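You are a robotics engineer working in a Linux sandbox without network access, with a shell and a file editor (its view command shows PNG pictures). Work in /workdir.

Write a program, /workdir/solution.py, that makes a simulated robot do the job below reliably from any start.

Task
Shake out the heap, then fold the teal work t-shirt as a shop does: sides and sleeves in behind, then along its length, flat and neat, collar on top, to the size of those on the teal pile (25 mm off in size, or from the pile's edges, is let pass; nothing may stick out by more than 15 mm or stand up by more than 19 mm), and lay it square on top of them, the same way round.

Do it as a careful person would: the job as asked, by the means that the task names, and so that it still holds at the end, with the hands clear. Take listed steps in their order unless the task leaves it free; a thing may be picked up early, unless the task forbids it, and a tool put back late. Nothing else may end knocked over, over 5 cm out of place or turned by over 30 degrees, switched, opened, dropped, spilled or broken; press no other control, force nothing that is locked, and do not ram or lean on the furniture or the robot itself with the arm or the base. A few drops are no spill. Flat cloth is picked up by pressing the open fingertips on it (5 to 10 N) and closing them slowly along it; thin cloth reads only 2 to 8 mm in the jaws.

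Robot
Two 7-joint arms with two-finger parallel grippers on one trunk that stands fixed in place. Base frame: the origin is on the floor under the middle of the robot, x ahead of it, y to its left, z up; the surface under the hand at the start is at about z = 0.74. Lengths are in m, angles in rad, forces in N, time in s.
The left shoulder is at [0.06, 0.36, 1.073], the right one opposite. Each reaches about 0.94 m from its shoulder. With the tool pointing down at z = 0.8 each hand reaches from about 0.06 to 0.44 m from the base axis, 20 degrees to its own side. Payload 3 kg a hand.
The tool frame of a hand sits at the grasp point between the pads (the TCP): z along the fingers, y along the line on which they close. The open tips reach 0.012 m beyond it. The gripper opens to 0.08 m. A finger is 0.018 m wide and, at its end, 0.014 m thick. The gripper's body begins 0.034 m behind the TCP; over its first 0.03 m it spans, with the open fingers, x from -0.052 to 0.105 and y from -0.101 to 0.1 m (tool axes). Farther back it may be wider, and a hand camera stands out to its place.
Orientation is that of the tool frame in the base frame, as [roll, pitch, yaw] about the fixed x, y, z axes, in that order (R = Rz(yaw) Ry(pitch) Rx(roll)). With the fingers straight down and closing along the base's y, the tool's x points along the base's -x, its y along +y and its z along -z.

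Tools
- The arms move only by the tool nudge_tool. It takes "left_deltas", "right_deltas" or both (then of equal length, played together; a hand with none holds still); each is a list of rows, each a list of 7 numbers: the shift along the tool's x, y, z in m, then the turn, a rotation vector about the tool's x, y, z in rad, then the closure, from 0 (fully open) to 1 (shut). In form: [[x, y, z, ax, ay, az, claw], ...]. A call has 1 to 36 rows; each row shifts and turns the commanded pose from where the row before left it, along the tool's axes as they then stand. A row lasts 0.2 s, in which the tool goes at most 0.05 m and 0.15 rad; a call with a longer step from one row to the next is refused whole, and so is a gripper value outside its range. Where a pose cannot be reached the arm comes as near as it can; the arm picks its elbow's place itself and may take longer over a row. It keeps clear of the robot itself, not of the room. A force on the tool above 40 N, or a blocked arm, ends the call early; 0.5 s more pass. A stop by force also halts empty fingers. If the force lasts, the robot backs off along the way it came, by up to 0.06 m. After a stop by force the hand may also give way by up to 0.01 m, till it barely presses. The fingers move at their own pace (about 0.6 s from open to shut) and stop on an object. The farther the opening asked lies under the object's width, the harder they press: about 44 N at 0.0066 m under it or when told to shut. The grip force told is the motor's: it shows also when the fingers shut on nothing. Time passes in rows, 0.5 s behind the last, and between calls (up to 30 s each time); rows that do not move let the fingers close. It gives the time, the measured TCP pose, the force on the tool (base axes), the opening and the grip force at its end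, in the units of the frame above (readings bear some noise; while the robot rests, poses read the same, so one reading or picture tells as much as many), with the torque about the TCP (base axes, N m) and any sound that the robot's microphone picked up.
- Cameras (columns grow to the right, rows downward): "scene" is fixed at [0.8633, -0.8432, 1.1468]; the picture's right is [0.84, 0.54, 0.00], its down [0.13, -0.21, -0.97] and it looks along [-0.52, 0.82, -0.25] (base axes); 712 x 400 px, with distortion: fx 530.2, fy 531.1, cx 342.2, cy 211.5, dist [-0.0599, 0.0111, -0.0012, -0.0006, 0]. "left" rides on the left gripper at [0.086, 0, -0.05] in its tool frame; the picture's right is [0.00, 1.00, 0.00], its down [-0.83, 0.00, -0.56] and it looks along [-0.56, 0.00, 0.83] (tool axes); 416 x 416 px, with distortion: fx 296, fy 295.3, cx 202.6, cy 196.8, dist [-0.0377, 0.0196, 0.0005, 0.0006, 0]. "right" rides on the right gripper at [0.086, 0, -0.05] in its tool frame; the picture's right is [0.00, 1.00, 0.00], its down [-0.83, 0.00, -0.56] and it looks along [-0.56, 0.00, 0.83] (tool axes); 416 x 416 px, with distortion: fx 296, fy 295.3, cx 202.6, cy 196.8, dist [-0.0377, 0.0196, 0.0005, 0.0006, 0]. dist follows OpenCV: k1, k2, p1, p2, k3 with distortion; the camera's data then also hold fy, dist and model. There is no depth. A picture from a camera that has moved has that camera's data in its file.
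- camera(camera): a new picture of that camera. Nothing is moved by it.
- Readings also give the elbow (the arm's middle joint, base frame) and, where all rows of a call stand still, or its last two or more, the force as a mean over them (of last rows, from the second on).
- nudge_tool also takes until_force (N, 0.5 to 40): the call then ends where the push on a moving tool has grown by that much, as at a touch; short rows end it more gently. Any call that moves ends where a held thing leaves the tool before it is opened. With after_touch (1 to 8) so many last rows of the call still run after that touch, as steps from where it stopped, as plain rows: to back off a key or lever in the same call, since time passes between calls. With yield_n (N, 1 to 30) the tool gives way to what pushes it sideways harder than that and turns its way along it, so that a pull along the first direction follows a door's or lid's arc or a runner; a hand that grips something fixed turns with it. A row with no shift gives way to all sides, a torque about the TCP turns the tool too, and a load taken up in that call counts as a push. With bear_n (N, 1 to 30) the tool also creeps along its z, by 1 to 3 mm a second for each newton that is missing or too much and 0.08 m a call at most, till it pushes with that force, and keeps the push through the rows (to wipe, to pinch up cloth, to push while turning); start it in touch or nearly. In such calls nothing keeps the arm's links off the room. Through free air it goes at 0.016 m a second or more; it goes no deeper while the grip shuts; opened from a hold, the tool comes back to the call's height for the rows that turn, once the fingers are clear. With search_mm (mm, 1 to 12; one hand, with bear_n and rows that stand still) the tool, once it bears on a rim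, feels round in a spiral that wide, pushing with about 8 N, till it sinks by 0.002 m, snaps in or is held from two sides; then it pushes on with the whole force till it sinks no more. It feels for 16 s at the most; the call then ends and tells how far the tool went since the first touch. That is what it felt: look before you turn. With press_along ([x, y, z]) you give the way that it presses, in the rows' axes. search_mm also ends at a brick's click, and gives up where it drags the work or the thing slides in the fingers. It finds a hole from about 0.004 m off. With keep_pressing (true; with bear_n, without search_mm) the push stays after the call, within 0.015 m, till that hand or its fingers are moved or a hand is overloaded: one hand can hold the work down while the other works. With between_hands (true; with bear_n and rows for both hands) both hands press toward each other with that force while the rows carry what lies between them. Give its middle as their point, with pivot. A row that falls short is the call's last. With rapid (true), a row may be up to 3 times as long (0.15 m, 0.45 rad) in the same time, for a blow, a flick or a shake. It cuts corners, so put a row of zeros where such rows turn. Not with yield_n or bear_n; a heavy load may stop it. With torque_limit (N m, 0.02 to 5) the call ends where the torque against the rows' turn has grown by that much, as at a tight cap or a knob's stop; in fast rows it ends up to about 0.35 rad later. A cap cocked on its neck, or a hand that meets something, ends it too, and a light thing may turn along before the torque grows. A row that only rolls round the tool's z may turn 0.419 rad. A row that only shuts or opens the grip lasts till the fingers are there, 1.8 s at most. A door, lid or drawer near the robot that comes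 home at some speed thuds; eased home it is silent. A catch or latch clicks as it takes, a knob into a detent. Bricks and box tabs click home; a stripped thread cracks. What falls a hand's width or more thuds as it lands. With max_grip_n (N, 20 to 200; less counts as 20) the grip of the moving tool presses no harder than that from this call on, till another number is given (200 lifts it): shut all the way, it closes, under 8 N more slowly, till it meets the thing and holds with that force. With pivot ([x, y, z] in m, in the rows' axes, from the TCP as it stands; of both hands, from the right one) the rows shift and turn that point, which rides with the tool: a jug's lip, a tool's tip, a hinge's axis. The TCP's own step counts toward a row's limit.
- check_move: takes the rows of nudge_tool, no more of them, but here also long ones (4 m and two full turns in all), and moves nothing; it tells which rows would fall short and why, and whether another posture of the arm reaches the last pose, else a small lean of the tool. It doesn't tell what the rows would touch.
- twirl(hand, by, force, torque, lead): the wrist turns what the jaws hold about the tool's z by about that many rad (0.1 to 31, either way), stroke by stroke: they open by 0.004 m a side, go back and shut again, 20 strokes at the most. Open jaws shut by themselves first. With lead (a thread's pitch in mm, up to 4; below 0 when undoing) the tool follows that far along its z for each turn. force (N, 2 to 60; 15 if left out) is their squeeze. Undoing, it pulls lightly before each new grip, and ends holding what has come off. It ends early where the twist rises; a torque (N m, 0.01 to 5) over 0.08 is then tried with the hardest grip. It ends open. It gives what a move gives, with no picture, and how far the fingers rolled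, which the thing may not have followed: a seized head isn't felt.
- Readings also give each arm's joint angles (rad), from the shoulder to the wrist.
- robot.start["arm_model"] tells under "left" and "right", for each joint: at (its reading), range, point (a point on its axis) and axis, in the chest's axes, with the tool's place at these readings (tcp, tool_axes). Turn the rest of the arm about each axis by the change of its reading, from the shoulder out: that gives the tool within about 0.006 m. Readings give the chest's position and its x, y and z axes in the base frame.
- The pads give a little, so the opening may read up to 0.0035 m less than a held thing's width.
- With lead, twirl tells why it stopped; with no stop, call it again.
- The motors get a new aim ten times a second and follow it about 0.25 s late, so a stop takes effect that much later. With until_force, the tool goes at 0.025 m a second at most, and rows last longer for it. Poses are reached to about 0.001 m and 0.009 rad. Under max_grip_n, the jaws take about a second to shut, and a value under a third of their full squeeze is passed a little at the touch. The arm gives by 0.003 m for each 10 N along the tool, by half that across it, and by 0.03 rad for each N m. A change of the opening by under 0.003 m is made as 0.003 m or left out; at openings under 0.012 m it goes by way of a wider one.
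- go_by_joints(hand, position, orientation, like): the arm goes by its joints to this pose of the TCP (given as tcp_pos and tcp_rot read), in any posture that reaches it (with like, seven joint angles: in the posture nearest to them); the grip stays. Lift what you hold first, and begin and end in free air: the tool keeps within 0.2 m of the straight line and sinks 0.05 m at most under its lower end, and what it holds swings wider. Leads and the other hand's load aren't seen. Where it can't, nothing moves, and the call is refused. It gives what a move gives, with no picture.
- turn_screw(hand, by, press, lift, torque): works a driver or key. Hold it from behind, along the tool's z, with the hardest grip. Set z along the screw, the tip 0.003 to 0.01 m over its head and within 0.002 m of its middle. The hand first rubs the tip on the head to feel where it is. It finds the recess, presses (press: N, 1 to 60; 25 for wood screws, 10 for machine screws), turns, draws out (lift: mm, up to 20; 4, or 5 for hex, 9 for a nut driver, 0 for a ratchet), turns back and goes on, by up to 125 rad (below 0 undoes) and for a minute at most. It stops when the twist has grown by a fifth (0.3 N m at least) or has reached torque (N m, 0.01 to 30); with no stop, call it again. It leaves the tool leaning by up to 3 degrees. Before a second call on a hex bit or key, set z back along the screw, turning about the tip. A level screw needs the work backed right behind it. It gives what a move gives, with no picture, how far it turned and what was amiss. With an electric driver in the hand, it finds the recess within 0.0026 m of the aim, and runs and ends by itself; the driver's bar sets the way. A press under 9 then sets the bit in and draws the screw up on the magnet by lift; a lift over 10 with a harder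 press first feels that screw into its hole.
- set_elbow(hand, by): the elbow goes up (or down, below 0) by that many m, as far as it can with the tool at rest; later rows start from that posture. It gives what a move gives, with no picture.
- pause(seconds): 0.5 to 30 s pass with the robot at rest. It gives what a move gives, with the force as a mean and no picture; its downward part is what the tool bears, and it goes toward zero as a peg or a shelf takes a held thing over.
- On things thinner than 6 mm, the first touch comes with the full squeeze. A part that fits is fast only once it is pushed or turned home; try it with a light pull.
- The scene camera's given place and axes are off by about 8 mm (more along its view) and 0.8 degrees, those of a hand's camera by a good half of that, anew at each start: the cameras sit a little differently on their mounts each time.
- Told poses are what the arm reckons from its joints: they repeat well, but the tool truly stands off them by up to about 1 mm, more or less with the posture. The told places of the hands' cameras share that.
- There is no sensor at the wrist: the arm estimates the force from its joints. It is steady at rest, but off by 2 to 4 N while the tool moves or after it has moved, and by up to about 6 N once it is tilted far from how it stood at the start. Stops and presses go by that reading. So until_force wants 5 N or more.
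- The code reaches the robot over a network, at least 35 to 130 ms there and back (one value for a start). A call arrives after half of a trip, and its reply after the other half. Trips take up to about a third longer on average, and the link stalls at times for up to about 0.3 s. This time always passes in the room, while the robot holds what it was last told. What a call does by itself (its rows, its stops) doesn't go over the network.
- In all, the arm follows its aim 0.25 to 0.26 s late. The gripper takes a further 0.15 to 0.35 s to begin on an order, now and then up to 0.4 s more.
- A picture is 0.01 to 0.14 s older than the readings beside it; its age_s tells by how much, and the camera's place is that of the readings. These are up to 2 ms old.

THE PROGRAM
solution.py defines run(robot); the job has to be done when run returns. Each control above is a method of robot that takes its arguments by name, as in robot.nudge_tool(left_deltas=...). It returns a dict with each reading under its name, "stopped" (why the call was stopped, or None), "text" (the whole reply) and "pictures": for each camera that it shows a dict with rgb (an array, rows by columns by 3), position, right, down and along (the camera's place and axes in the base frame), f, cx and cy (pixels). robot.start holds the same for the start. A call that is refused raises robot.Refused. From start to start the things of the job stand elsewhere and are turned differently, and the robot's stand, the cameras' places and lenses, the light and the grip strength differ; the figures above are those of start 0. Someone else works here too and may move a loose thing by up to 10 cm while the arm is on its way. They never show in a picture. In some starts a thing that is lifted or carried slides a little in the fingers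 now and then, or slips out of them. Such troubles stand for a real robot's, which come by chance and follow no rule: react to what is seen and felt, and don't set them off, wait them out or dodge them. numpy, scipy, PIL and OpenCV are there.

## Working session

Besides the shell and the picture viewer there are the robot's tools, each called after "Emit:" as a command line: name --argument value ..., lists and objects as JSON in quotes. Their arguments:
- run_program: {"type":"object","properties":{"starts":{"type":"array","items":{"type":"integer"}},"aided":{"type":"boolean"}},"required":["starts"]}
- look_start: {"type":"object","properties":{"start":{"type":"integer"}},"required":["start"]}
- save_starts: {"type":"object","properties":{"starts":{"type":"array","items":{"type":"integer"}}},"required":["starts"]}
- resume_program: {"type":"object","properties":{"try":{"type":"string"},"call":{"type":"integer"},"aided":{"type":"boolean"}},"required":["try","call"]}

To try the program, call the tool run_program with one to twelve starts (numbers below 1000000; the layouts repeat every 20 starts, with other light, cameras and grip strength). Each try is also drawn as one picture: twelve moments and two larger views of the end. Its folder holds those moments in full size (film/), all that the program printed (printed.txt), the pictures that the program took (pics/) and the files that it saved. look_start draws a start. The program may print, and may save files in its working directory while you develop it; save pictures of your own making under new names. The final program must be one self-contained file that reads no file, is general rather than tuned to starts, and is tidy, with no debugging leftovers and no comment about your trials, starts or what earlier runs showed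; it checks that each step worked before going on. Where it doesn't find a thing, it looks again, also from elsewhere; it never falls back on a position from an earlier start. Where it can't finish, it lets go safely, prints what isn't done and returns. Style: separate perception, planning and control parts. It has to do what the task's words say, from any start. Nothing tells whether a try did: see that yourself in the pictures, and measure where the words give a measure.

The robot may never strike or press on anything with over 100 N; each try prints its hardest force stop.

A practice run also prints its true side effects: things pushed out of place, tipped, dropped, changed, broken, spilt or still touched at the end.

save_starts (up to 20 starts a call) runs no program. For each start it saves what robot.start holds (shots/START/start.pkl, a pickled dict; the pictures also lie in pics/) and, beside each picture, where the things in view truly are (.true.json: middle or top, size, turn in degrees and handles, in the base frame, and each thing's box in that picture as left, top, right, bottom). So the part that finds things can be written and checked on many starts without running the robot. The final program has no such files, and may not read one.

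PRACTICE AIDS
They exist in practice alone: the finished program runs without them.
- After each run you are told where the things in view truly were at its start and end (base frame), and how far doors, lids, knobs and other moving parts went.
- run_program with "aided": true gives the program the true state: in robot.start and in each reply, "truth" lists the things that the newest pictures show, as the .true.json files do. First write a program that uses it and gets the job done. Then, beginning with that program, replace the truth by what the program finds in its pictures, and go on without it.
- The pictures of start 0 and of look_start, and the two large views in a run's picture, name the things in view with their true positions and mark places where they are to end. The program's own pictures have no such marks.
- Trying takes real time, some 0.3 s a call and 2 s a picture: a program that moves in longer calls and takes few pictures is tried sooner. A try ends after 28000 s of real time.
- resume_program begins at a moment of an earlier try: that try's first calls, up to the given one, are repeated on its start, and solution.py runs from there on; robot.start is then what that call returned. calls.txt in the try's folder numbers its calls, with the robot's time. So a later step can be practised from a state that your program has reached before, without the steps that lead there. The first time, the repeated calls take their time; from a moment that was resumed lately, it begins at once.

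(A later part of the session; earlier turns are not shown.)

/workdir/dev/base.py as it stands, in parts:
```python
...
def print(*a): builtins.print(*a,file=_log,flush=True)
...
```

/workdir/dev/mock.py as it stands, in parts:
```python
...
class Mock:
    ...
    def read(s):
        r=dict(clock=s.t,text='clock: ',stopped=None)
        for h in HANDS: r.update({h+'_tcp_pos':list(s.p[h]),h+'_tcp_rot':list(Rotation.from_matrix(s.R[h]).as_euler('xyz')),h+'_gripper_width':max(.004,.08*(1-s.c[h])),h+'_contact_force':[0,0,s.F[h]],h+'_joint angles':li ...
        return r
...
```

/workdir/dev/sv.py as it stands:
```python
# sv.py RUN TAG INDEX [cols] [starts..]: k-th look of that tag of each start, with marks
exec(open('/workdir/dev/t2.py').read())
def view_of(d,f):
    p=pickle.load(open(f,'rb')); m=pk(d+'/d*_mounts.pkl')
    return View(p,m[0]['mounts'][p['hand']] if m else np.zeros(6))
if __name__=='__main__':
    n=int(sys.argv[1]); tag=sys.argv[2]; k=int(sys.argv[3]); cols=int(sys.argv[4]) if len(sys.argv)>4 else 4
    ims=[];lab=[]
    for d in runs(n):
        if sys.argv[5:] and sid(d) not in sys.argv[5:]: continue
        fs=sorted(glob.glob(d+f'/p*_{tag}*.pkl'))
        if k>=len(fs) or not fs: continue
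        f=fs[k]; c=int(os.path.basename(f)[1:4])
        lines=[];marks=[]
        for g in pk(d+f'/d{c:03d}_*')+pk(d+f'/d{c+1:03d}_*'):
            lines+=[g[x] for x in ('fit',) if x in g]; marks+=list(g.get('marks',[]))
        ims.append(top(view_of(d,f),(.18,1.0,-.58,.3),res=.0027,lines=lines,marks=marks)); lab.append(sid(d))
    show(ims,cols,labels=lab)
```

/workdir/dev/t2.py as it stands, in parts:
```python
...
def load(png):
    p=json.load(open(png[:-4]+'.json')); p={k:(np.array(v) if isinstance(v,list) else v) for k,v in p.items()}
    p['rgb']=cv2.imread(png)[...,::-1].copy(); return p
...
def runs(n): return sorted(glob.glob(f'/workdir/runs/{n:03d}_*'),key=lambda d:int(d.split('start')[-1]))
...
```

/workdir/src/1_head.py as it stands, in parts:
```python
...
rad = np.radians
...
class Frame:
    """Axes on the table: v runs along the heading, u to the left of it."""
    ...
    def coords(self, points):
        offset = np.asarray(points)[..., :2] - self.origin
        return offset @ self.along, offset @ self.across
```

View /workdir/dev/v.png

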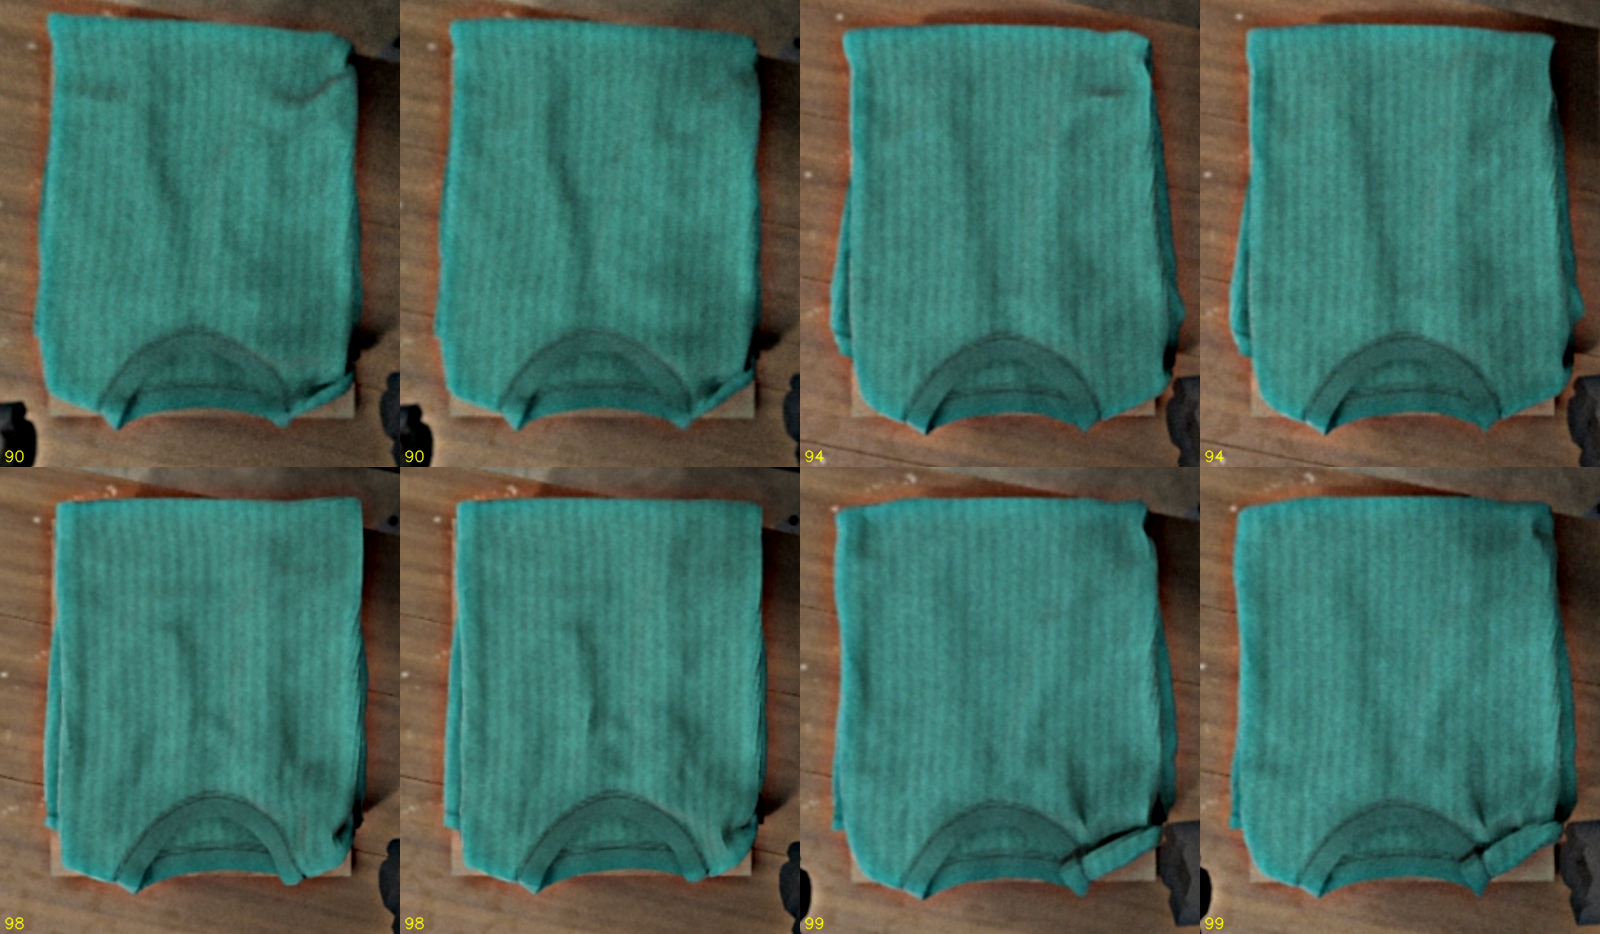

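View /workdir/runs/038_start99/film.png

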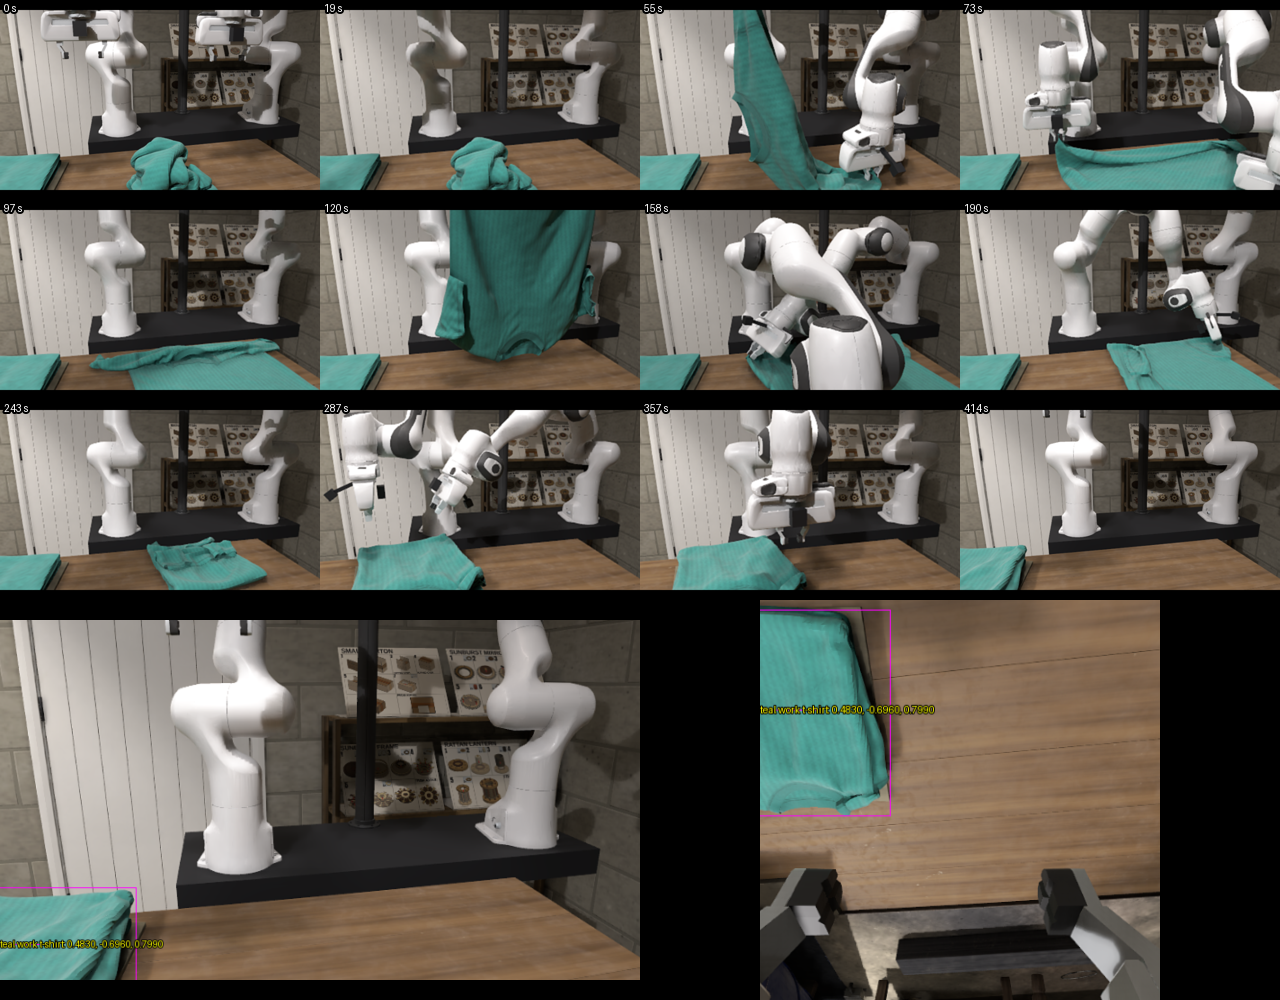

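```bash
cd /workdir; python3 - <<'E'
exec(open('/workdir/dev/st.py').read().split("if __name__=='__main__':\n    n=")[0])
for d in runs(38):
    log=open(d+'/log.txt').read().splitlines(); k=[i for i,l in enumerate(log) if '* packet' in l][0]
    num=lambda s:[float(x) for x in re.findall(r'-?\d+\.\d*',s)]
    x,y,t,L,W,hl,hr=num(log[k]); f=Frame((x,y),rad(t))
    n=int(re.match(r'#(\d+)',log[k+1]).group(1)); S=[g for g in sorted(glob.glob(d+'/d*_shirt.pkl')) if int(os.path.basename(g)[1:4])<n][-1]
    v,u=f.coords(pickle.load(open(S,'rb'))['shirt'])
    j=[i for i in range(k,len(log)) if 'carry<turn' in log[i]][0]
    out=[]
    for h,uu,l in (('l',hl,log[j-2]),('r',hr,log[j-1])):
        a=num(l); pv,pu=f.coords(np.array(a[:3])); out.append('%s fold %3.0f tcp v %3.0f z %.3f w %.1f'%(h,1000*v[abs(u-uu)<.01].max(),1000*pv,a[2],1000*a[6]))
    print(sid(d),' | '.join(out),'inset',round(W/2-hl,3))
E
```

```text
82 l fold  -2 tcp v -15 z 0.763 w 7.6 | r fold   0 tcp v -14 z 0.761 w 7.3 inset 0.06
85 l fold  -4 tcp v -11 z 0.763 w 6.6 | r fold   0 tcp v -11 z 0.762 w 7.0 inset 0.06
87 l fold  -7 tcp v -12 z 0.764 w 5.1 | r fold   0 tcp v -11 z 0.762 w 6.4 inset 0.061
89 l fold  -2 tcp v -12 z 0.763 w 5.8 | r fold  -3 tcp v -14 z 0.762 w 5.9 inset 0.055
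90 l fold  -3 tcp v -12 z 0.762 w 4.6 | r fold   1 tcp v -13 z 0.761 w 7.4 inset 0.044
91 l fold  -0 tcp v -14 z 0.763 w 6.0 | r fold  -1 tcp v -10 z 0.762 w 6.5 inset 0.06
93 l fold  -4 tcp v  -9 z 0.764 w 4.1 | r fold   1 tcp v -11 z 0.761 w 6.7 inset 0.056
94 l fold  -1 tcp v -11 z 0.762 w 5.0 | r fold  -1 tcp v -12 z 0.761 w 7.7 inset 0.045
95 l fold  -6 tcp v -11 z 0.764 w 5.9 | r fold  -2 tcp v -12 z 0.761 w 4.8 inset 0.045
97 l fold  -5 tcp v -15 z 0.762 w 5.9 | r fold  -1 tcp v -11 z 0.764 w 7.7 inset 0.044
98 l fold  -3 tcp v -13 z 0.764 w 6.4 | r fold   0 tcp v -11 z 0.762 w 7.4 inset 0.06
99 l fold  -3 tcp v -14 z 0.763 w 4.2 | r fold  -2 tcp v -11 z 0.763 w 5.5 inset 0.044
```

```bash
cd /workdir; wc -l src/*; cat build.py; cat dev/v38.py; cat src/1_head.py
```

```text
   67 src/1_head.py
  440 src/2_see.py
  250 src/3_plan.py
  132 src/4_ctrl.py
  468 src/5_job.py
   51 src/9_dev.py
 1408 total
import sys,glob
final='--final' in sys.argv
extra=[a for a in sys.argv[1:] if a.endswith('.py')]
parts=[f for f in sorted(glob.glob('/workdir/src/[1-8]*.py'))]
text=''.join(open(f).read() for f in parts+extra)
if final: text=''.join(l for l in text.splitlines(True) if not l.rstrip().endswith('#DEV'))
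else: text+=open('/workdir/src/9_dev.py').read()
open('/workdir/solution.py','w').write(text)
compile(text,'solution.py','exec'); print(len(text.splitlines()),'lines')
def vary(rng):
    V['grip'] = float(rng.choice([0.045, 0.06])); V['dump'] = float(rng.choice([0.04, 0.10])); V['stop'] = 1; _state['cap'] = 560
"""Shake out a t-shirt, fold it as a shop does and lay it square on the pile."""
import contextlib
import re

import cv2
import numpy as np
from scipy.ndimage import grey_erosion, map_coordinates
from scipy.optimize import least_squares
from scipy.spatial.transform import Rotation

TABLE = 0.74
HANDS = ("left", "right")
OTHER = {"left": "right", "right": "left"}
SIDE = {"left": 1, "right": -1}
SHOULDER = {"left": np.array([0.06, 0.36, 1.073]), "right": np.array([0.06, -0.36, 1.073])}
REACH = (0.27, 0.87)
QUARTER = np.pi / 2
rad = np.radians


class Trouble(Exception):
    """A step did not come out as it should."""


def vec(*values):
    return np.array(values, float)


def norm(v):
    return float(np.linalg.norm(v))


def unit(v):
    return np.asarray(v, float) / max(norm(v), 1e-9)


def heading(a):
    return vec(np.cos(a), np.sin(a))


def angle(v):
    return float(np.arctan2(v[1], v[0]))


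def perp(v):
    return vec(-v[1], v[0])


def wrap(a, period=2 * np.pi):
    return (a + period / 2) % period - period / 2


class Frame:
    """Axes on the table: v runs along the heading, u to the left of it."""

    def __init__(self, origin, turn):
        self.origin, self.turn = np.asarray(origin, float), turn
        self.along, self.across = heading(turn), perp(heading(turn))

    def point(self, v, u):
        return self.origin + np.multiply.outer(v, self.along) + np.multiply.outer(u, self.across)

    def coords(self, points):
        offset = np.asarray(points)[..., :2] - self.origin
        return offset @ self.along, offset @ self.across
```

```bash
cd /workdir; cat src/5_job.py
```

```text
# ------------------------------------------------------------------- the job

FOLDING_PLACE = Frame((0.25, -0.138), rad(7))
MIDDLE_Y = -0.12
DIAGONAL = 0.65
SIDE_SLACK = 0.055
LENGTH_SLACK = 0.04
SWING_ROWS = 7
ATTEMPTS = 6


def require(condition, complaint):
    if not condition:
        raise Trouble(complaint)


class Job:
    def __init__(self, robot):
        self.arms = Arms(robot)
        self.pile = None
        self.home = None
        self.fetched = False
        self.face_down = False
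        self.last_lobe = vec(0, 0)

    # Looking

    def calibrate(self):
        """Find how each hand camera sits on its mount, from four views of the table."""
        views = {hand: [] for hand in HANDS}
        for eye, target, yaw in [((0.35, 0.18, 1.15), (0.5, 0.2), 40), ((0.62, 0.2, 1.2), (0.5, 0.2), -160),
                                 ((0.5, 0.3, 1.25), (0.52, 0.1), -70), ((0.38, 0.22, 1.4), (0.55, 0.12), 0)]:
            self.arms.go({hand: camera_pose(hand, vec(eye[0], MIDDLE_Y + SIDE[hand] * eye[1], eye[2]),
                                            vec(target[0], MIDDLE_Y + SIDE[hand] * target[1], TABLE),
                                            SIDE[hand] * rad(yaw)) for hand in HANDS})
            for hand in HANDS:
                views[hand].append(self.arms.look(hand))
        self.arms.mounts = {hand: calibrate(views[hand]) for hand in HANDS}
        dbg('mounts', mounts=self.arms.mounts)  #DEV

    def survey(self):
        """Look down with both cameras, from elsewhere if need be; finds the pile and returns the shirt's patch."""
        arms = self.arms
        for dx, dy in ((0, 0), (0.08, -0.15), (-0.05, 0.15)):
            arms.go({"left": camera_pose("left", vec(0.40 + dx, 0.02 + dy, 1.42), vec(0.64 + dx, dy - 0.08, TABLE), 0),
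                     "right": camera_pose("right", vec(0.40 + dx, dy - 0.42, 1.42), vec(0.62 + dx, dy - 0.44, TABLE), 0)})
            for hand in HANDS:
                arms.unwind(hand)
            views = [arms.look(hand) for hand in HANDS]
            self.pile = track_pile(views[1], self.pile) if self.pile else find_pile(views[1])
            if self.pile and find_shirt(views, self.pile):
                return self.shirt_in(views)
        raise Trouble("the shirt or the pile is not in sight")

    def look_at_pile(self, v=0.0, u=0.0, z=1.3):
        """A view of the pile from a place over it."""
        pile = self.pile
        self.arms.go({"left": pose("left", vec(0.4, 0.1, 1.25)),
                      "right": camera_pose("right", vec(*pile.point(v, u), z), vec(*pile.origin, PILE_TOP), pile.turn)}, slack=0.1)
        return self.arms.look("right")

    def measure_pile(self):
        """Take the pile's size from straight above, where its sides do not show."""
        self.survey()
        self.pile = find_pile(self.look_at_pile(-0.06)) or self.pile
        dbg('pile size', self.pile.origin, np.degrees(self.pile.turn), self.pile.length, self.pile.width)  #DEV

    def shirt_in(self, views):
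        shirt = find_shirt(views, self.pile)
        require(shirt, "the shirt is not in sight")
        dbg('shirt', self.pile.origin, np.degrees(self.pile.turn), shirt.area, shirt=shirt.outline, pile=self.pile.corners())  #DEV
        return shirt

    def body(self, shirt, guess):
        body = fit_body(shirt, guess)
        dbg('body', body.origin, np.degrees(body.turn), body.length, body.width)  #DEV
        dbg('edges', [[round(edge_at(shirt, body, v, side) * 1000) for v in np.arange(-0.575, 0, 0.05)] for side in (1, -1)])  #DEV
        return body

    # Moving both hands

    def pair(self, x, z, apart):
        """Both hands side by side, with the cloth between them."""
        return {hand: pose(hand, vec(x, MIDDLE_Y + SIDE[hand] * apart / 2, z), 0) for hand in HANDS}

    def raised(self):
        return {hand: shifted(self.arms.here(hand), dz=0.15 * (self.arms.place(hand)[2] < 0.85)) for hand in HANDS}

    def carry(self, pairs, **options):
        self.arms.go({hand: [pair[hand] for pair in pairs] for hand in HANDS}, **options)

    def tighten(self, most):
        """Move the hands apart till the cloth is taut; returns how far apart they should stay."""
        arms = self.arms
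        way = unit(arms.place("left") - arms.place("right"))
        arms.go({hand: shifted(arms.here(hand), *(SIDE[hand] * most / 2 * way)) for hand in HANDS},
                slack=1, until_force=5)
        arms.check_grip(HANDS)
        apart = norm(arms.place("left") - arms.place("right")) - 0.012
        dbg('apart', apart)  #DEV
        return apart

    def put_down(self):
        """Lower cloth that hangs from a hand onto the middle of the table, open both hands and raise them."""
        arms = self.arms
        with contextlib.suppress(Trouble):
            if any(arms.holds(hand) and arms.place(hand)[2] > TABLE + 0.25 for hand in HANDS):
                self.carry([self.raised(), self.pair(0.55, 1.3, 0.3), self.pair(0.55, TABLE + 0.12, 0.3)])
        with contextlib.suppress(Trouble):
            arms.let_go([hand for hand in HANDS if arms.holds(hand) or arms.place(hand)[2] < 1.0], 0.15)

    # Opening the heap

    def pinch_tip(self, hand, shirt, tip):
        inward = shirt.inward(tip)
        dbg('tip', hand, tip, inward, marks=[tip])  #DEV
        require(can_pinch(hand, tip + 0.02 * inward, self.pile), f"the {hand} hand cannot get at the shirt's tip")
        self.arms.pinch({hand: pinch_pose(hand, tip + 0.02 * inward, inward)}, tip + 0.1 * inward)

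    def take_lobe(self, shirt):
        """Pinch the part that sticks out most; returns the hand that holds it."""
        for place in shirt.lobes():
            for hand in ("right", "left"):
                if can_pinch(hand, place + 0.02 * shirt.inward(place), self.pile) and norm(place - self.last_lobe) > 0.03:
                    self.last_lobe = place
                    self.pinch_tip(hand, shirt, place)
                    return hand
        raise Trouble("the shirt is out of reach")

    def hang(self, hand, over):
        """Lift the shirt clear of the table; returns the length that hangs down."""
        arms, other = self.arms, OTHER[hand]
        grip = vec(0.52, MIDDLE_Y - 0.02, 1.6)
        watch = camera_pose(other, vec(0.36, grip[1] + 0.62 * SIDE[other], 1.05), vec(*grip[:2], 1.05))
        arms.go({hand: [pose(hand, vec(*over, max(arms.place(hand)[2], 1.0))), pose(hand, grip, lean=rad(80))],
                 other: [shifted(arms.here(other), dz=0.1 * (arms.place(other)[2] < 1.1)), watch]}, calm=SWING_ROWS)
        arms.check_grip([hand])
        length = hanging_length(arms.look(other), self.pile, arms.place(hand))
        dbg('length', hand, length)  #DEV
        require(length > 0.15, "the shirt does not hang from the hand")
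        return length

    def take_lowest(self, hand, length):
        """Trail the lowest tip onto the table and pinch it with the other hand."""
        arms, other = self.arms, OTHER[hand]
        way = vec(0, SIDE[hand])
        spot = vec(0.55, MIDDLE_Y) - 0.1 * way
        touch = pose(hand, vec(*spot, TABLE + length + 0.02))
        trailed = pose(hand, vec(*(spot + 0.38 * way), TABLE + max(length - 0.2, 0.15)))
        watch = camera_pose(other, vec(*(spot - 0.1 * way), 1.2), vec(*(spot + 0.07 * way), TABLE), angle(way))
        arms.go({hand: [touch, trailed], other: [arms.here(other), watch]}, calm=SWING_ROWS)
        shirt = self.shirt_in([arms.look(other)])
        self.pinch_tip(other, shirt, shirt.tip(-way))

    def lay_diagonal(self, keeper, length):
        """Trail the shirt out on the table from both hands; one keeps its hold, the other looks."""
        arms, free, apart = self.arms, OTHER[keeper], min(length - 0.08, 0.66)
        self.carry([self.raised(), self.pair(0.78, 1.24, apart)], calm=6)
        arms.check_grip(HANDS)
        self.carry([self.pair(0.78, 1.18, apart), self.pair(0.40, 0.94, apart), self.pair(0.36, 0.84, apart - 0.02)])
        arms.let_go([free])
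        arms.go({free: camera_pose(free, vec(0.45, MIDDLE_Y + SIDE[free] * 0.15, 1.35), vec(0.6, MIDDLE_Y, TABLE), 0)})
        return arms.look(free)

    def take_sleeves(self, shirt):
        """Work round the shirt from tip to tip till each hand holds the sleeve that lays it face down.

        Hung by a sleeve, its lowest tip is the far corner of the hem. Trailed out by these two,
        it shows its collar, and the other sleeve lies farthest off."""
        arms, hand, over = self.arms, self.take_lobe(shirt), shirt.middle
        for _ in range(6):
            length, other = self.hang(hand, over), OTHER[hand]
            self.take_lowest(hand, length)
            if length < DIAGONAL:
                over = (arms.place("left") + arms.place("right"))[:2] / 2
                arms.go({hand: pose(hand, vec(*arms.place(hand)[:2], TABLE + 0.1))})
                arms.let_go([hand])
                hand = other
                continue
            view = self.lay_diagonal(hand, length)
            shirt = self.shirt_in([view])
            collar = find_collar(shirt)
            hem_side = "left" if collar and collar.along[1] > 0 else "right"
            front = collar and shows_front(view, collar)
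            far = shirt.tip(unit(vec(1, SIDE[hem_side] * (0.6 if collar else 0.3))))
            dbg('diagonal', hand, bool(collar), front, hem_side)  #DEV
            if front and hem_side == other:
                return self.pinch_tip(other, shirt, far)
            arms.let_go([hand])
            hand, over = hem_side if front else "right", shirt.middle
            arms.go({OTHER[hand]: pose(OTHER[hand], vec(0.42, SIDE[OTHER[hand]] * 0.4, 1.15))})
            arms.unwind(OTHER[hand])
            self.pinch_tip(hand, shirt, far)
        raise Trouble("the shirt does not open")

    def show_hem(self):
        """Hold the shirt by its sleeves and trail its hem out on the table."""
        self.carry([self.raised(), self.pair(0.62, 1.32, 0.57)])
        apart = self.tighten(0.14)
        self.carry([self.pair(0.86, 1.3, apart)], calm=6)
        self.carry([self.pair(0.86, 1.23, apart), self.pair(0.42, 1.0, apart), self.pair(0.35, 0.84, apart - 0.05)])
        self.arms.let_go(HANDS)

    def shake_and_lay(self, corners):
        """Take both hem corners, shake the shirt out and lay it with its collar toward the robot."""
        arms, place = self.arms, FOLDING_PLACE
        across = unit(corners["left"] - corners["right"])
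        down = -perp(across)
        grips = {hand: corners[hand] - 0.018 * down - 0.015 * SIDE[hand] * across for hand in HANDS}
        dbg('hem', corners, marks=list(corners.values()))  #DEV
        arms.pinch({hand: pinch_pose(hand, grips[hand], across, angle(down) - SIDE[hand] * np.pi) for hand in HANDS},
                   (grips["left"] + grips["right"]) / 2 - 0.2 * down)

        def held(v, z, apart, u=0.0):
            return {hand: sheet_pose(hand, vec(*place.point(v, u + SIDE[hand] * apart / 2), z),
                                     place.turn + np.pi, place.along) for hand in HANDS}

        self.carry([self.raised(), held(0.2, 1.42, norm(grips["left"] - grips["right"]) - 0.03)], calm=SWING_ROWS)
        apart = self.tighten(0.1)
        flicks = [held(0.2, z, apart) for z in (1.5, 1.5, 1.39, 1.39) * 2 + (1.42,)]
        arms.play({hand: [shifted(f[hand], closure=1) for f in flicks] for hand in HANDS}, rapid=True)
        arms.check_grip(HANDS)
        self.carry([held(-0.04, 1.42, apart, 0.02)], calm=SWING_ROWS)
        self.carry([held(v, z, apart, u) for v, z, u in np.linspace((-0.04, TABLE + 0.46, 0.02), (V['hem'], TABLE + 0.04, 0), 8)])
        arms.check_grip(HANDS)
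        arms.let_go(HANDS)

    def open_out(self):
        shirt = self.survey()
        if not (self.face_down and find_hem(shirt)):
            self.face_down = False
            self.take_sleeves(shirt)
            self.show_hem()
            shirt = self.survey()
        corners = find_hem(shirt)
        require(corners, "the hem does not lie out")
        self.face_down = True
        self.shake_and_lay(corners)

    # Folding

    def fold_side(self, hand, shirt, body, hinges):
        """Turn one side in: its own hand takes the hem corner, the other reaches under for the sleeve."""
        arms, side, other = self.arms, SIDE[hand], OTHER[hand]
        holds = {other: sleeve_end(shirt, body, side, other), hand: (-0.028, edge_at(shirt, body, -0.03, side) - V['inset'])}
        grips = {h: body.point(v, side * u) for h, (v, u) in holds.items()}
        landings = {h: within_reach(h, body.point(v, side * (2 * hinges(v) - u + (SIDE_SLACK if h == hand else V['sleeve'])))) for h, (v, u) in holds.items()}
        dbg('grips', holds, marks=[*grips.values(), *landings.values()])  #DEV
        clear = pose(hand, vec(0.7, grips[hand][1], 1.25), body.turn + np.pi)
        arms.go({hand: clear, other: low_pose(other, vec(0.45, MIDDLE_Y, 1.0), 30)})
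        arms.unwind(other)
        arms.pinch({other: low_pose(other, vec(*grips[other], TABLE + 0.012), 30)}, body.point(-0.5, 0), NARROW_OPENING)
        lifted = low_pose(other, vec(*(grips[other] - 0.01 * side * body.across), TABLE + 0.05))
        arms.go({other: [shifted(arms.here(other), dz=0.03), lifted]})
        arms.pinch({hand: pinch_pose(hand, grips[hand], body.across, body.turn + np.pi)}, body.point(-0.2, 0), NARROW_OPENING)
        yaw = arms.here(hand)[3]
        arms.go({hand: [upright_pose(hand, p, yaw) for p in fold_arc(grips[hand], landings[hand], 0.7, 0.02, 0.032)],
                 other: [low_pose(other, p) for p in fold_arc(grips[other], landings[other], 0.6, 0.045, 0.04)]}, step=0.04)
        arms.check_grip(HANDS)
        arms.wipe_off(HANDS, -0.025 * side * body.across)
        arms.go({hand: clear})

    def fold_sides(self):
        def half(v):
            return self.pile.width / 2 - V['half'] - V['taper'] * (1 + v / 0.56)

        shirt = self.survey()
        body = self.body(shirt, FOLDING_PLACE)
        require(find_hem(shirt) and HEM[0] < body.width < HEM[1], "the shirt does not lie flat")
        self.fold_side("right", shirt, body, half)
        shirt = self.survey()
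        body = self.body(shirt, body)
        dbg('check right', [round(1000 * (edge_at(shirt, body, v, -1))) for v in np.arange(-0.55, 0, 0.05)])  #DEV
        self.fold_side("left", shirt, body, lambda v: 2 * half(v) - edge_at(shirt, body, np.clip(v, -0.5, -0.05), -1))

    def fold_length(self):
        """Bring the hem over to the shoulders; returns the frame of the strip."""
        arms, shirt = self.arms, self.survey()
        strip = self.body(shirt, FOLDING_PLACE)
        require(abs(strip.width - self.pile.width) < 0.06, "the sides are not folded in")
        fold = self.pile.length + 0.01 - SHIRT_LENGTH
        holds = {hand: SIDE[hand] * (edge_at(shirt, strip, -0.08, SIDE[hand]) - 0.025) for hand in HANDS}
        level = farthest_pinch(strip, holds)
        require(level, "the hem is out of reach")
        dbg('length fold', fold, level)  #DEV
        arms.pinch(carrying_poses(strip, level, holds, TABLE + 0.012), strip.point(level, 0))
        arc = fold_arc(vec(level, 0), vec(2 * fold - level + LENGTH_SLACK, 0), 0.6, 0.017, 0.05)
        self.carry([carrying_poses(strip, v, holds, z) for v, _, z in arc], step=0.04)
        arms.check_grip(HANDS)
        arms.let_go(HANDS)
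        return strip

    # Stacking

    def push_board(self, goal, side):
        """Slide the board with the right hand's open fingertips against one long edge."""
        arms, strokes = self.arms, push_strokes(self.pile, goal, side)
        dbg('push', self.pile.origin, np.degrees(self.pile.turn), goal.origin, np.degrees(goal.turn), [(t[1].origin, np.degrees(t[1].turn)) for t in strokes])  #DEV

        def against(frame, z, back=0.0):
            return pushing_pose(frame, back, z, side > 0)

        start = strokes[0][0][0]
        arms.go({"right": against(start, 1.0, 0.035)})
        arms.unwind("right")
        for back in (0.035, 0.07):
            arms.go({"right": [against(start, z, back) for z in (TABLE + 0.1, TABLE + 0.03)]}, slack=0.015)
            arms.touch_down(["right"])
            z = arms.place("right")[2] + 0.0032
            if z < TABLE + 0.025:
                break
        require(z < TABLE + 0.025, "the fingers do not get down beside the board")
        for track, pushed in strokes:
            arms.go({"right": against(track[0], z, 0.02)}, step=0.03)
            arms.go({"right": [against(frame, z) for frame in track] + [against(track[-1], z, 0.02)]}, step=0.012, slack=0.012)
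            require(arms.place("right")[2] < z + 0.003, "the fingers ride up on the board")
            self.pile = pushed
        arms.go({"right": [against(track[-1], z + 0.01, 0.03), against(track[-1], 1.0, 0.03)]})

    def fetch_board(self):
        """Slide the pile to where both hands reach it; returns the shirt's patch beside it."""
        shirt = self.survey()
        self.home, self.fetched, goal = self.home or self.pile, True, place_beside(shirt, self.pile)
        self.push_board(goal, -1)
        shirt = self.survey()
        require(norm(self.pile.origin - goal.origin) < 0.05, "the pile did not come along")
        return shirt

    def return_board(self):
        """Slide the pile back to where it stood."""
        for _ in range(3):
            if self.home.coords(self.pile.origin)[1] < 0.025:
                break
            with self.guarded():
                self.push_board(self.home, 1)
            self.pile = track_pile(self.look_at_pile(-0.06), self.pile)
        dbg('returned', 1000 * vec(*self.home.coords(self.pile.origin)), np.degrees(self.pile.turn - self.home.turn))  #DEV
        self.fetched = False

    def turn_onto_pile(self, packet):
        """Lifted by its fold and laid the other way, collar first, the packet comes to lie face up."""
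        arms, pile = self.arms, self.pile
        holds = packet_holds(packet, pile)
        dbg('packet', packet.origin, np.degrees(packet.turn), packet.length, packet.width, holds)  #DEV
        arms.pinch(carrying_poses(packet, -0.012, holds, TABLE + 0.014), packet.point(-0.2, 0), NARROW_OPENING)
        lift = [carrying_poses(packet, v, holds, TABLE + up) for v, up in ((-0.01, 0.1), (0, 0.27), (0.03, packet.length + 0.09))]
        taut = {hand: u + 0.002 * SIDE[hand] for hand, u in holds.items()}
        track = [carrying_poses(pile, v, taut, z) for v, z in laying_track(pile, packet.length)]
        self.carry(lift + track[:1], calm=SWING_ROWS)
        arms.check_grip(HANDS)
        self.carry(track[1:], step=0.03)
        arms.check_grip(HANDS)
        arms.let_go(HANDS)

    def inspect(self):
        """The relief of what lies on the pile."""
        places = ((0.05, 0.06, 1.24), (0.05, -0.06, 1.23), (-0.1, -0.1, 1.22), (-0.1, 0.1, 1.22), (-0.12, 0, 1.24))
        relief = Relief([self.look_at_pile(*place) for place in places], self.pile)
        self.arms.unwind("right")
        dbg('laid', [round(1000 * relief.edge(v, s)) for s in (1, -1) for v in (-0.14, 0, 0.12)], relief.area, pile=(self.pile.origin, self.pile.turn, self.pile.length, self.pile.width))  #DEV
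        return relief

    def pat(self, bumps):
        """Press bumps down with the right hand's fingertips."""
        arms, limits = self.arms, vec(self.pile.length, self.pile.width) / 2 - 0.012
        clear = PILE_TOP + max(bump[2] for bump in bumps) + 0.02
        dbg('pat', np.round(1000 * np.array(bumps)).astype(int).tolist())  #DEV
        for bump in sorted(bumps, key=angle):
            above = pile_pose(self.pile, *np.clip(bump[:2], -limits, limits), clear, PAT_OPENING)
            lifted = shifted(arms.here("right"), dz=max(0, clear - arms.place("right")[2]))
            arms.go({"right": [lifted, lifted, above]})
            arms.sink("right", PILE_TOP + 0.025)
        arms.go({"right": shifted(arms.here("right"), dz=0.1)})

    def smooth(self):
        """Pat the laid shirt flat; returns what is still amiss with it."""
        relief = self.inspect()
        require(relief.area > 0.05, "the shirt does not lie on the pile")
        for least in (0.007, 0.012):
            if relief.bumps(least):
                self.pat(relief.bumps(least)[:8])
                relief = self.inspect()
        return relief.faults(self.pile)

    def stack(self, strip):
        """Put the folded shirt on the pile; returns what is amiss with it there."""
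        packet = fit_packet(self.fetch_board(), strip)
        require(abs(packet.length - self.pile.length) < 0.04, "the shirt is not folded to length")
        self.turn_onto_pile(packet)
        return self.smooth()

    # Starting over

    def set_aside(self, hand):
        """Lift the shirt that a hand holds and trail it down out of the way of the board."""
        arms, other = self.arms, OTHER[hand]
        arms.go({hand: [shifted(arms.here(hand), dz=0.15), pose(hand, vec(0.56, arms.place(hand)[1], 1.5))],
                 other: pose(other, vec(0.4, 0.5 * SIDE[other], 1.2))}, calm=SWING_ROWS)
        arms.check_grip([hand])
        arms.go({hand: [pose(hand, vec(0.52, 0.05, 1.5)), pose(hand, vec(0.55, 0.03, TABLE + 0.08))]}, calm=SWING_ROWS)
        arms.let_go([hand], 0.2)
        self.face_down = False

    def clear_board(self):
        """Take the shirt off the pile and away from the board's edge, and slide the board back."""
        arms = self.arms
        for _ in range(4):
            with self.guarded():
                relief = self.inspect()
                if relief.area > 0.015:
                    v, u, height = relief.core()
                    grip = pile_pose(self.pile, v, u, PILE_TOP + height + 0.012, KEEP)
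                    arms.pinch({"right": grip}, self.pile.point(v + 0.1, u))
                    self.set_aside("right")
                    continue
                shirt = self.survey()
                v, u = self.pile.coords(shirt.points)
                if u[abs(v) < 0.2].min(initial=1) > self.pile.width / 2 + 0.07:
                    break
                self.set_aside(self.take_lobe(shirt))
        self.return_board()

    @contextlib.contextmanager
    def guarded(self):
        """After a step that goes wrong, note why and let go safely."""
        try:
            yield
        except Trouble as trouble:
            print("Setback:", trouble)
            dbg('TROUBLE', trouble)  #DEV
            self.put_down()

    def attempt(self):
        """One go at the job; returns what is amiss after it."""
        with self.guarded():
            if self.fetched:
                self.clear_board()
                if V.get('stop'): raise _Cap()  #DEV
            self.open_out()
            self.fold_sides()
            return self.stack(self.fold_length())
        return ["the shirt does not lie folded on the pile"]

    def finish(self):
        """Put the pile back and take the hands away; returns what is amiss with its place."""
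        with self.guarded():
            if self.fetched:
                self.return_board()
            self.arms.go({hand: pose(hand, vec(0.42, 0.4 * SIDE[hand], 1.2)) for hand in HANDS})
        astray = self.home and norm(self.pile.origin - self.home.origin) > 0.05
        return ["the pile is not back in its place"] if astray else []


V = dict(inset=0.016, hem=0.61, sleeve=0.05, taper=0.009, dump=0.06, grip=0.06, half=0.001)


def run(robot):
    job, faults = Job(robot), ["the shirt and the pile were not found"]
    with job.guarded():
        job.calibrate()
        job.measure_pile()
        for _ in range(ATTEMPTS):
            faults = job.attempt()
            dbg('FAULTS', faults)  #DEV
            if not faults:
                break
    faults += job.finish()
    print("Not done: " + "; ".join(faults) if faults else "The shirt lies folded on the pile.")
```

```bash
cd /workdir; cat src/4_ctrl.py; cat src/9_dev.py
```

```text
# ------------------------------------------------------------------- control

PINCH_OPENING = 1 - 0.05 / 0.08
NARROW_OPENING = 1 - 0.04 / 0.08
PAT_OPENING = 1 - 0.025 / 0.08
PINCH_FORCE = 7
HELD_WIDTH = 0.0015


class Arms:
    """Moves the two hands and keeps their newest readings."""

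    def __init__(self, robot):
        self.robot = robot
        self.readings = dict(robot.start)
        self.jolted = False
        self.mounts = {hand: np.zeros(6) for hand in HANDS}
        self.closure = {hand: 1.0 if self.width(hand) < 0.02 else 0.0 for hand in HANDS}

    def place(self, hand):
        return np.array(self.readings[hand + "_tcp_pos"], float)

    def axes(self, hand):
        return Rotation.from_euler("xyz", self.readings[hand + "_tcp_rot"]).as_matrix()

    def width(self, hand):
        return self.readings[hand + "_gripper_width"]

    def holds(self, hand):
        return self.closure[hand] > 0.9 and self.width(hand) > HELD_WIDTH

    def here(self, hand):
        place, (yaw, lean) = self.place(hand), yaw_and_lean(self.axes(hand))
        guess = azimuth(hand, place) + SIDE[hand] * self.readings[hand + "_joint angles"][6]
        return vec(*place, guess + wrap(yaw - guess), *lean, KEEP)

    def send(self, rows, **options):
        """One call; returns how many rows ran. A single jolt that leaves no force behind is no reason to give up."""
        try:
            reply = self.robot.nudge_tool(**{hand + "_deltas": r for hand, r in rows.items()}, **options)
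        except self.robot.Refused as refusal:
            raise Trouble(f"a move was refused: {refusal}") from refusal
        self.readings.update(reply)
        ends = [int(row) for row in re.findall(r"(?:as far as the arm can:|stopped in) row (\d+)", reply["text"])]
        ran = max(1, min(ends + [max(map(len, rows.values()))]))
        self.closure.update({hand: r[ran - 1][6] for hand, r in rows.items()})
        stopped = None if "until_force" in options else reply.get("stopped")
        if stopped and ("force" not in stopped or "back" in stopped or self.jolted):
            raise Trouble(stopped)
        self.jolted = bool(stopped)
        return ran - self.jolted

    def play(self, paths, slack=0.03, **options):
        scale, done = 3 if options.get("rapid") else 1, 0
        while done < max(map(len, paths.values()), default=0):
            done += self.send({hand: to_rows(self.place(hand), self.axes(hand), path[done:done + 36], scale)
                               for hand, path in paths.items()}, **options)
        for hand, path in paths.items():
            miss = norm(self.place(hand) - path[-1][:3])
            if miss > .006: dbg('SHORT', hand, miss, path[-1])  #DEV
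            if miss > slack:
                raise Trouble(f"the {hand} hand did not get to its place")

    def go(self, ways, step=0.048, turn=0.14, calm=0, **options):
        """Move hands through way points: {hand: pose or list of poses}."""
        ways = {hand: way if isinstance(way, list) else [way] for hand, way in ways.items()}
        starts = {hand: shifted(self.here(hand), closure=self.closure[hand]) for hand in ways}
        paths = interpolate(starts, ways, step, turn)
        if calm:
            paths = {hand: calmed([starts[hand]] + path, calm)[1:] for hand, path in paths.items()}
        self.play(paths, **options)

    def unwind(self, hand):
        """Bring the elbow back over the line from shoulder to hand, if it has strayed."""
        joints = list(self.readings[hand + "_joint angles"])
        if abs(joints[2]) > 0.5:
            toward = azimuth(hand, self.place(hand))
            like = [-SIDE[hand] * toward, 0.0, 0.0, joints[3], 0.0, 1.6, float(SIDE[hand] * (self.here(hand)[3] - toward))]
            dbg('unwind', hand, joints)  #DEV
            with contextlib.suppress(self.robot.Refused):
                self.readings.update(self.robot.go_by_joints(hand=hand, position=list(self.readings[hand + "_tcp_pos"]),
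                                                             orientation=list(self.readings[hand + "_tcp_rot"]), like=like))

    def look(self, hand):
        reply = self.robot.camera(camera=hand)
        self.readings.update(reply)
        return View(reply["pictures"][hand], self.mounts[hand])

    def sink(self, hand, z):
        """Lower a hand gently to a height, or till it meets something firm."""
        start = shifted(self.here(hand), closure=self.closure[hand])
        path = np.linspace(start, shifted(start, dz=z - start[2]), 4)[1:]
        self.send({hand: to_rows(self.place(hand), self.axes(hand), path)}, until_force=8)

    def touch_down(self, hands):
        """Press the fingertips on the surface just under them."""
        for _ in range(5):
            self.send({hand: [[0] * 6 + [self.closure[hand]]] * 4 for hand in hands}, bear_n=PINCH_FORCE)
            hands = [hand for hand in hands if self.readings[hand + "_contact_force"][2] < 0.7 * PINCH_FORCE]
            if not hands:
                return
        raise Trouble(f"the {hands[0]} hand does not find the table")

    def pinch(self, poses, inside, opening=PINCH_OPENING):
        """Press the open fingertips on the cloth and close them along it; a hand that gets none tries farther inside."""
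        for _ in range(3):
            self.go({hand: [shifted(p, dz=0.07, closure=opening), shifted(p, dz=0.008, closure=opening)]
                     for hand, p in poses.items()}, slack=0.012)
            self.touch_down(poses)
            self.send({hand: [[0] * 6 + [1]] for hand in poses}, bear_n=PINCH_FORCE)
            poses = {hand: shifted(p, *(0.009 * unit(inside - p[:2]))) for hand, p in poses.items() if not self.holds(hand)}
            if not poses:
                return
            self.let_go(poses, 0.04)
        self.check_grip(poses)

    def check_grip(self, hands):
        for hand in hands:
            if not self.holds(hand):
                raise Trouble(f"the {hand} hand holds no cloth")

    def let_go(self, hands, rise=0.1):
        """Open the jaws and draw them off the cloth."""
        heights = [0.001, 0.002, 0.003, 0.004, 0.005, 0.02, *np.linspace(0.02, rise, 2 + int(rise / 0.05))[1:]]
        self.play({hand: [shifted(self.here(hand), dz=dz, closure=PINCH_OPENING) for dz in heights] for hand in hands})

    def wipe_off(self, hands, stroke):
        """Open the jaws and stroke the pinched edge over as they leave."""
        self.send({hand: [[0] * 6 + [0.7]] for hand in hands})
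        self.go({hand: [shifted(self.here(hand), *stroke, dz) for dz in (0.002, 0.1)] for hand in hands}, step=0.03)




import pickle, sys, time
_log = open('log.txt', 'w')
np.set_printoptions(precision=3, suppress=True, linewidth=200)
_state = dict(n=0, t0=time.time(), k=0)
def _fmt(a):
    if isinstance(a, (float, np.floating)): return '%.3f' % a
    if isinstance(a, dict): return '{' + ', '.join(f'{k}: {_fmt(v)}' for k, v in a.items()) + '}'
    if isinstance(a, (list, tuple)): return '[' + ', '.join(map(_fmt, a)) + ']'
    return str(a)
def dbg(tag, *a, **data):
    print('  *', tag, *map(_fmt, a), file=_log, flush=True)
    if data:
        _state['k'] += 1
        pickle.dump(data, open(f"d{_state['n']:03d}_{_state['k']:02d}_{tag}.pkl", 'wb'))
class _Proxy:
    def __init__(s, r): s.r = r; s.start = r.start; s.Refused = r.Refused
    def __getattr__(s, name):
        def call(**kw):
            f = sys._getframe(1); names = []
            while f and len(names) < 2:
                if f.f_code.co_name not in ('send', 'play', 'go', 'look', '<listcomp>', '<dictcomp>'): names.append(f.f_code.co_name)
                f = f.f_back
            if _state.get('clock', 0) > _state.get('cap', 470): raise _Cap()
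            rep = getattr(s.r, name)(**kw); _state['clock'] = rep.get('clock', _state.get('clock', 0)); _state['n'] += 1; n = _state['n']
            if name == 'camera':
                c = kw['camera']; pic = dict(rep['pictures'][c]); pic['truth'] = rep.get('truth'); pic['hand'] = c
                if c in HANDS: pic['tcp'] = rep.get(c + '_tcp_pos'); pic['rot'] = rep.get(c + '_tcp_rot')
                pickle.dump(pic, open(f'p{n:03d}_{names[1] if names[0] == "look_at_pile" else names[0]}_{c}.pkl', 'wb'))
                t = [t for t in rep.get('truth') or [] if 'work' in t['name']]
                for q in rep.get('truth') or []:
                    if 'timber' not in q['name'] and names[0] in ('look_at_pile',) and 'inspect' not in names and c != 'scene': print('    TRUE', {k: q[k] for k in q if k not in ('box', 'handles')}, file=_log)
                print(f'#{n} camera {c}', *([] if not t else [{k: t[0][k] for k in ('own_corners', 'neck', 'top_z', 'lies_open')}]), file=_log, flush=True)
            elif name == 'check_move': pass
            else:
                hs = [h for h in HANDS if h + '_deltas' in kw or kw.get('hand') == h]
                print(f'#{n}', '<'.join(names), 't=%.1f real=%.0f' % (rep['clock'], time.time() - _state['t0']), rep.get('stopped') or '',
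                      *[f"\n    {h[0]} p={np.array(rep[h+'_tcp_pos'])} F={rep[h+'_contact_force']} w={rep[h+'_gripper_width']} q={np.round(rep[h+'_joint angles'],1).tolist()}" for h in hs], file=_log, flush=True)
                for l in rep['text'].splitlines():
                    if 'out of reach' in l or 'sound' in l or 'thud' in l: print('    NOTE', l, file=_log)
                if not rep['text'].startswith('clock'): print('    TEXT', rep['text'].split('clock:')[0].strip(), file=_log, flush=True)
            return rep
        return call
_run = run
def run(robot):
    _state['rng'] = np.random.default_rng(int(next(iter(robot.start['pictures'].values()))['rgb'].sum())) if robot.start.get('pictures') else np.random.default_rng(0)
    if 'vary' in globals(): vary(_state['rng']); dbg('variant', V)
    try: _run(_Proxy(robot))
    except _Cap: dbg('CAP')
class _Cap(Exception): pass
```

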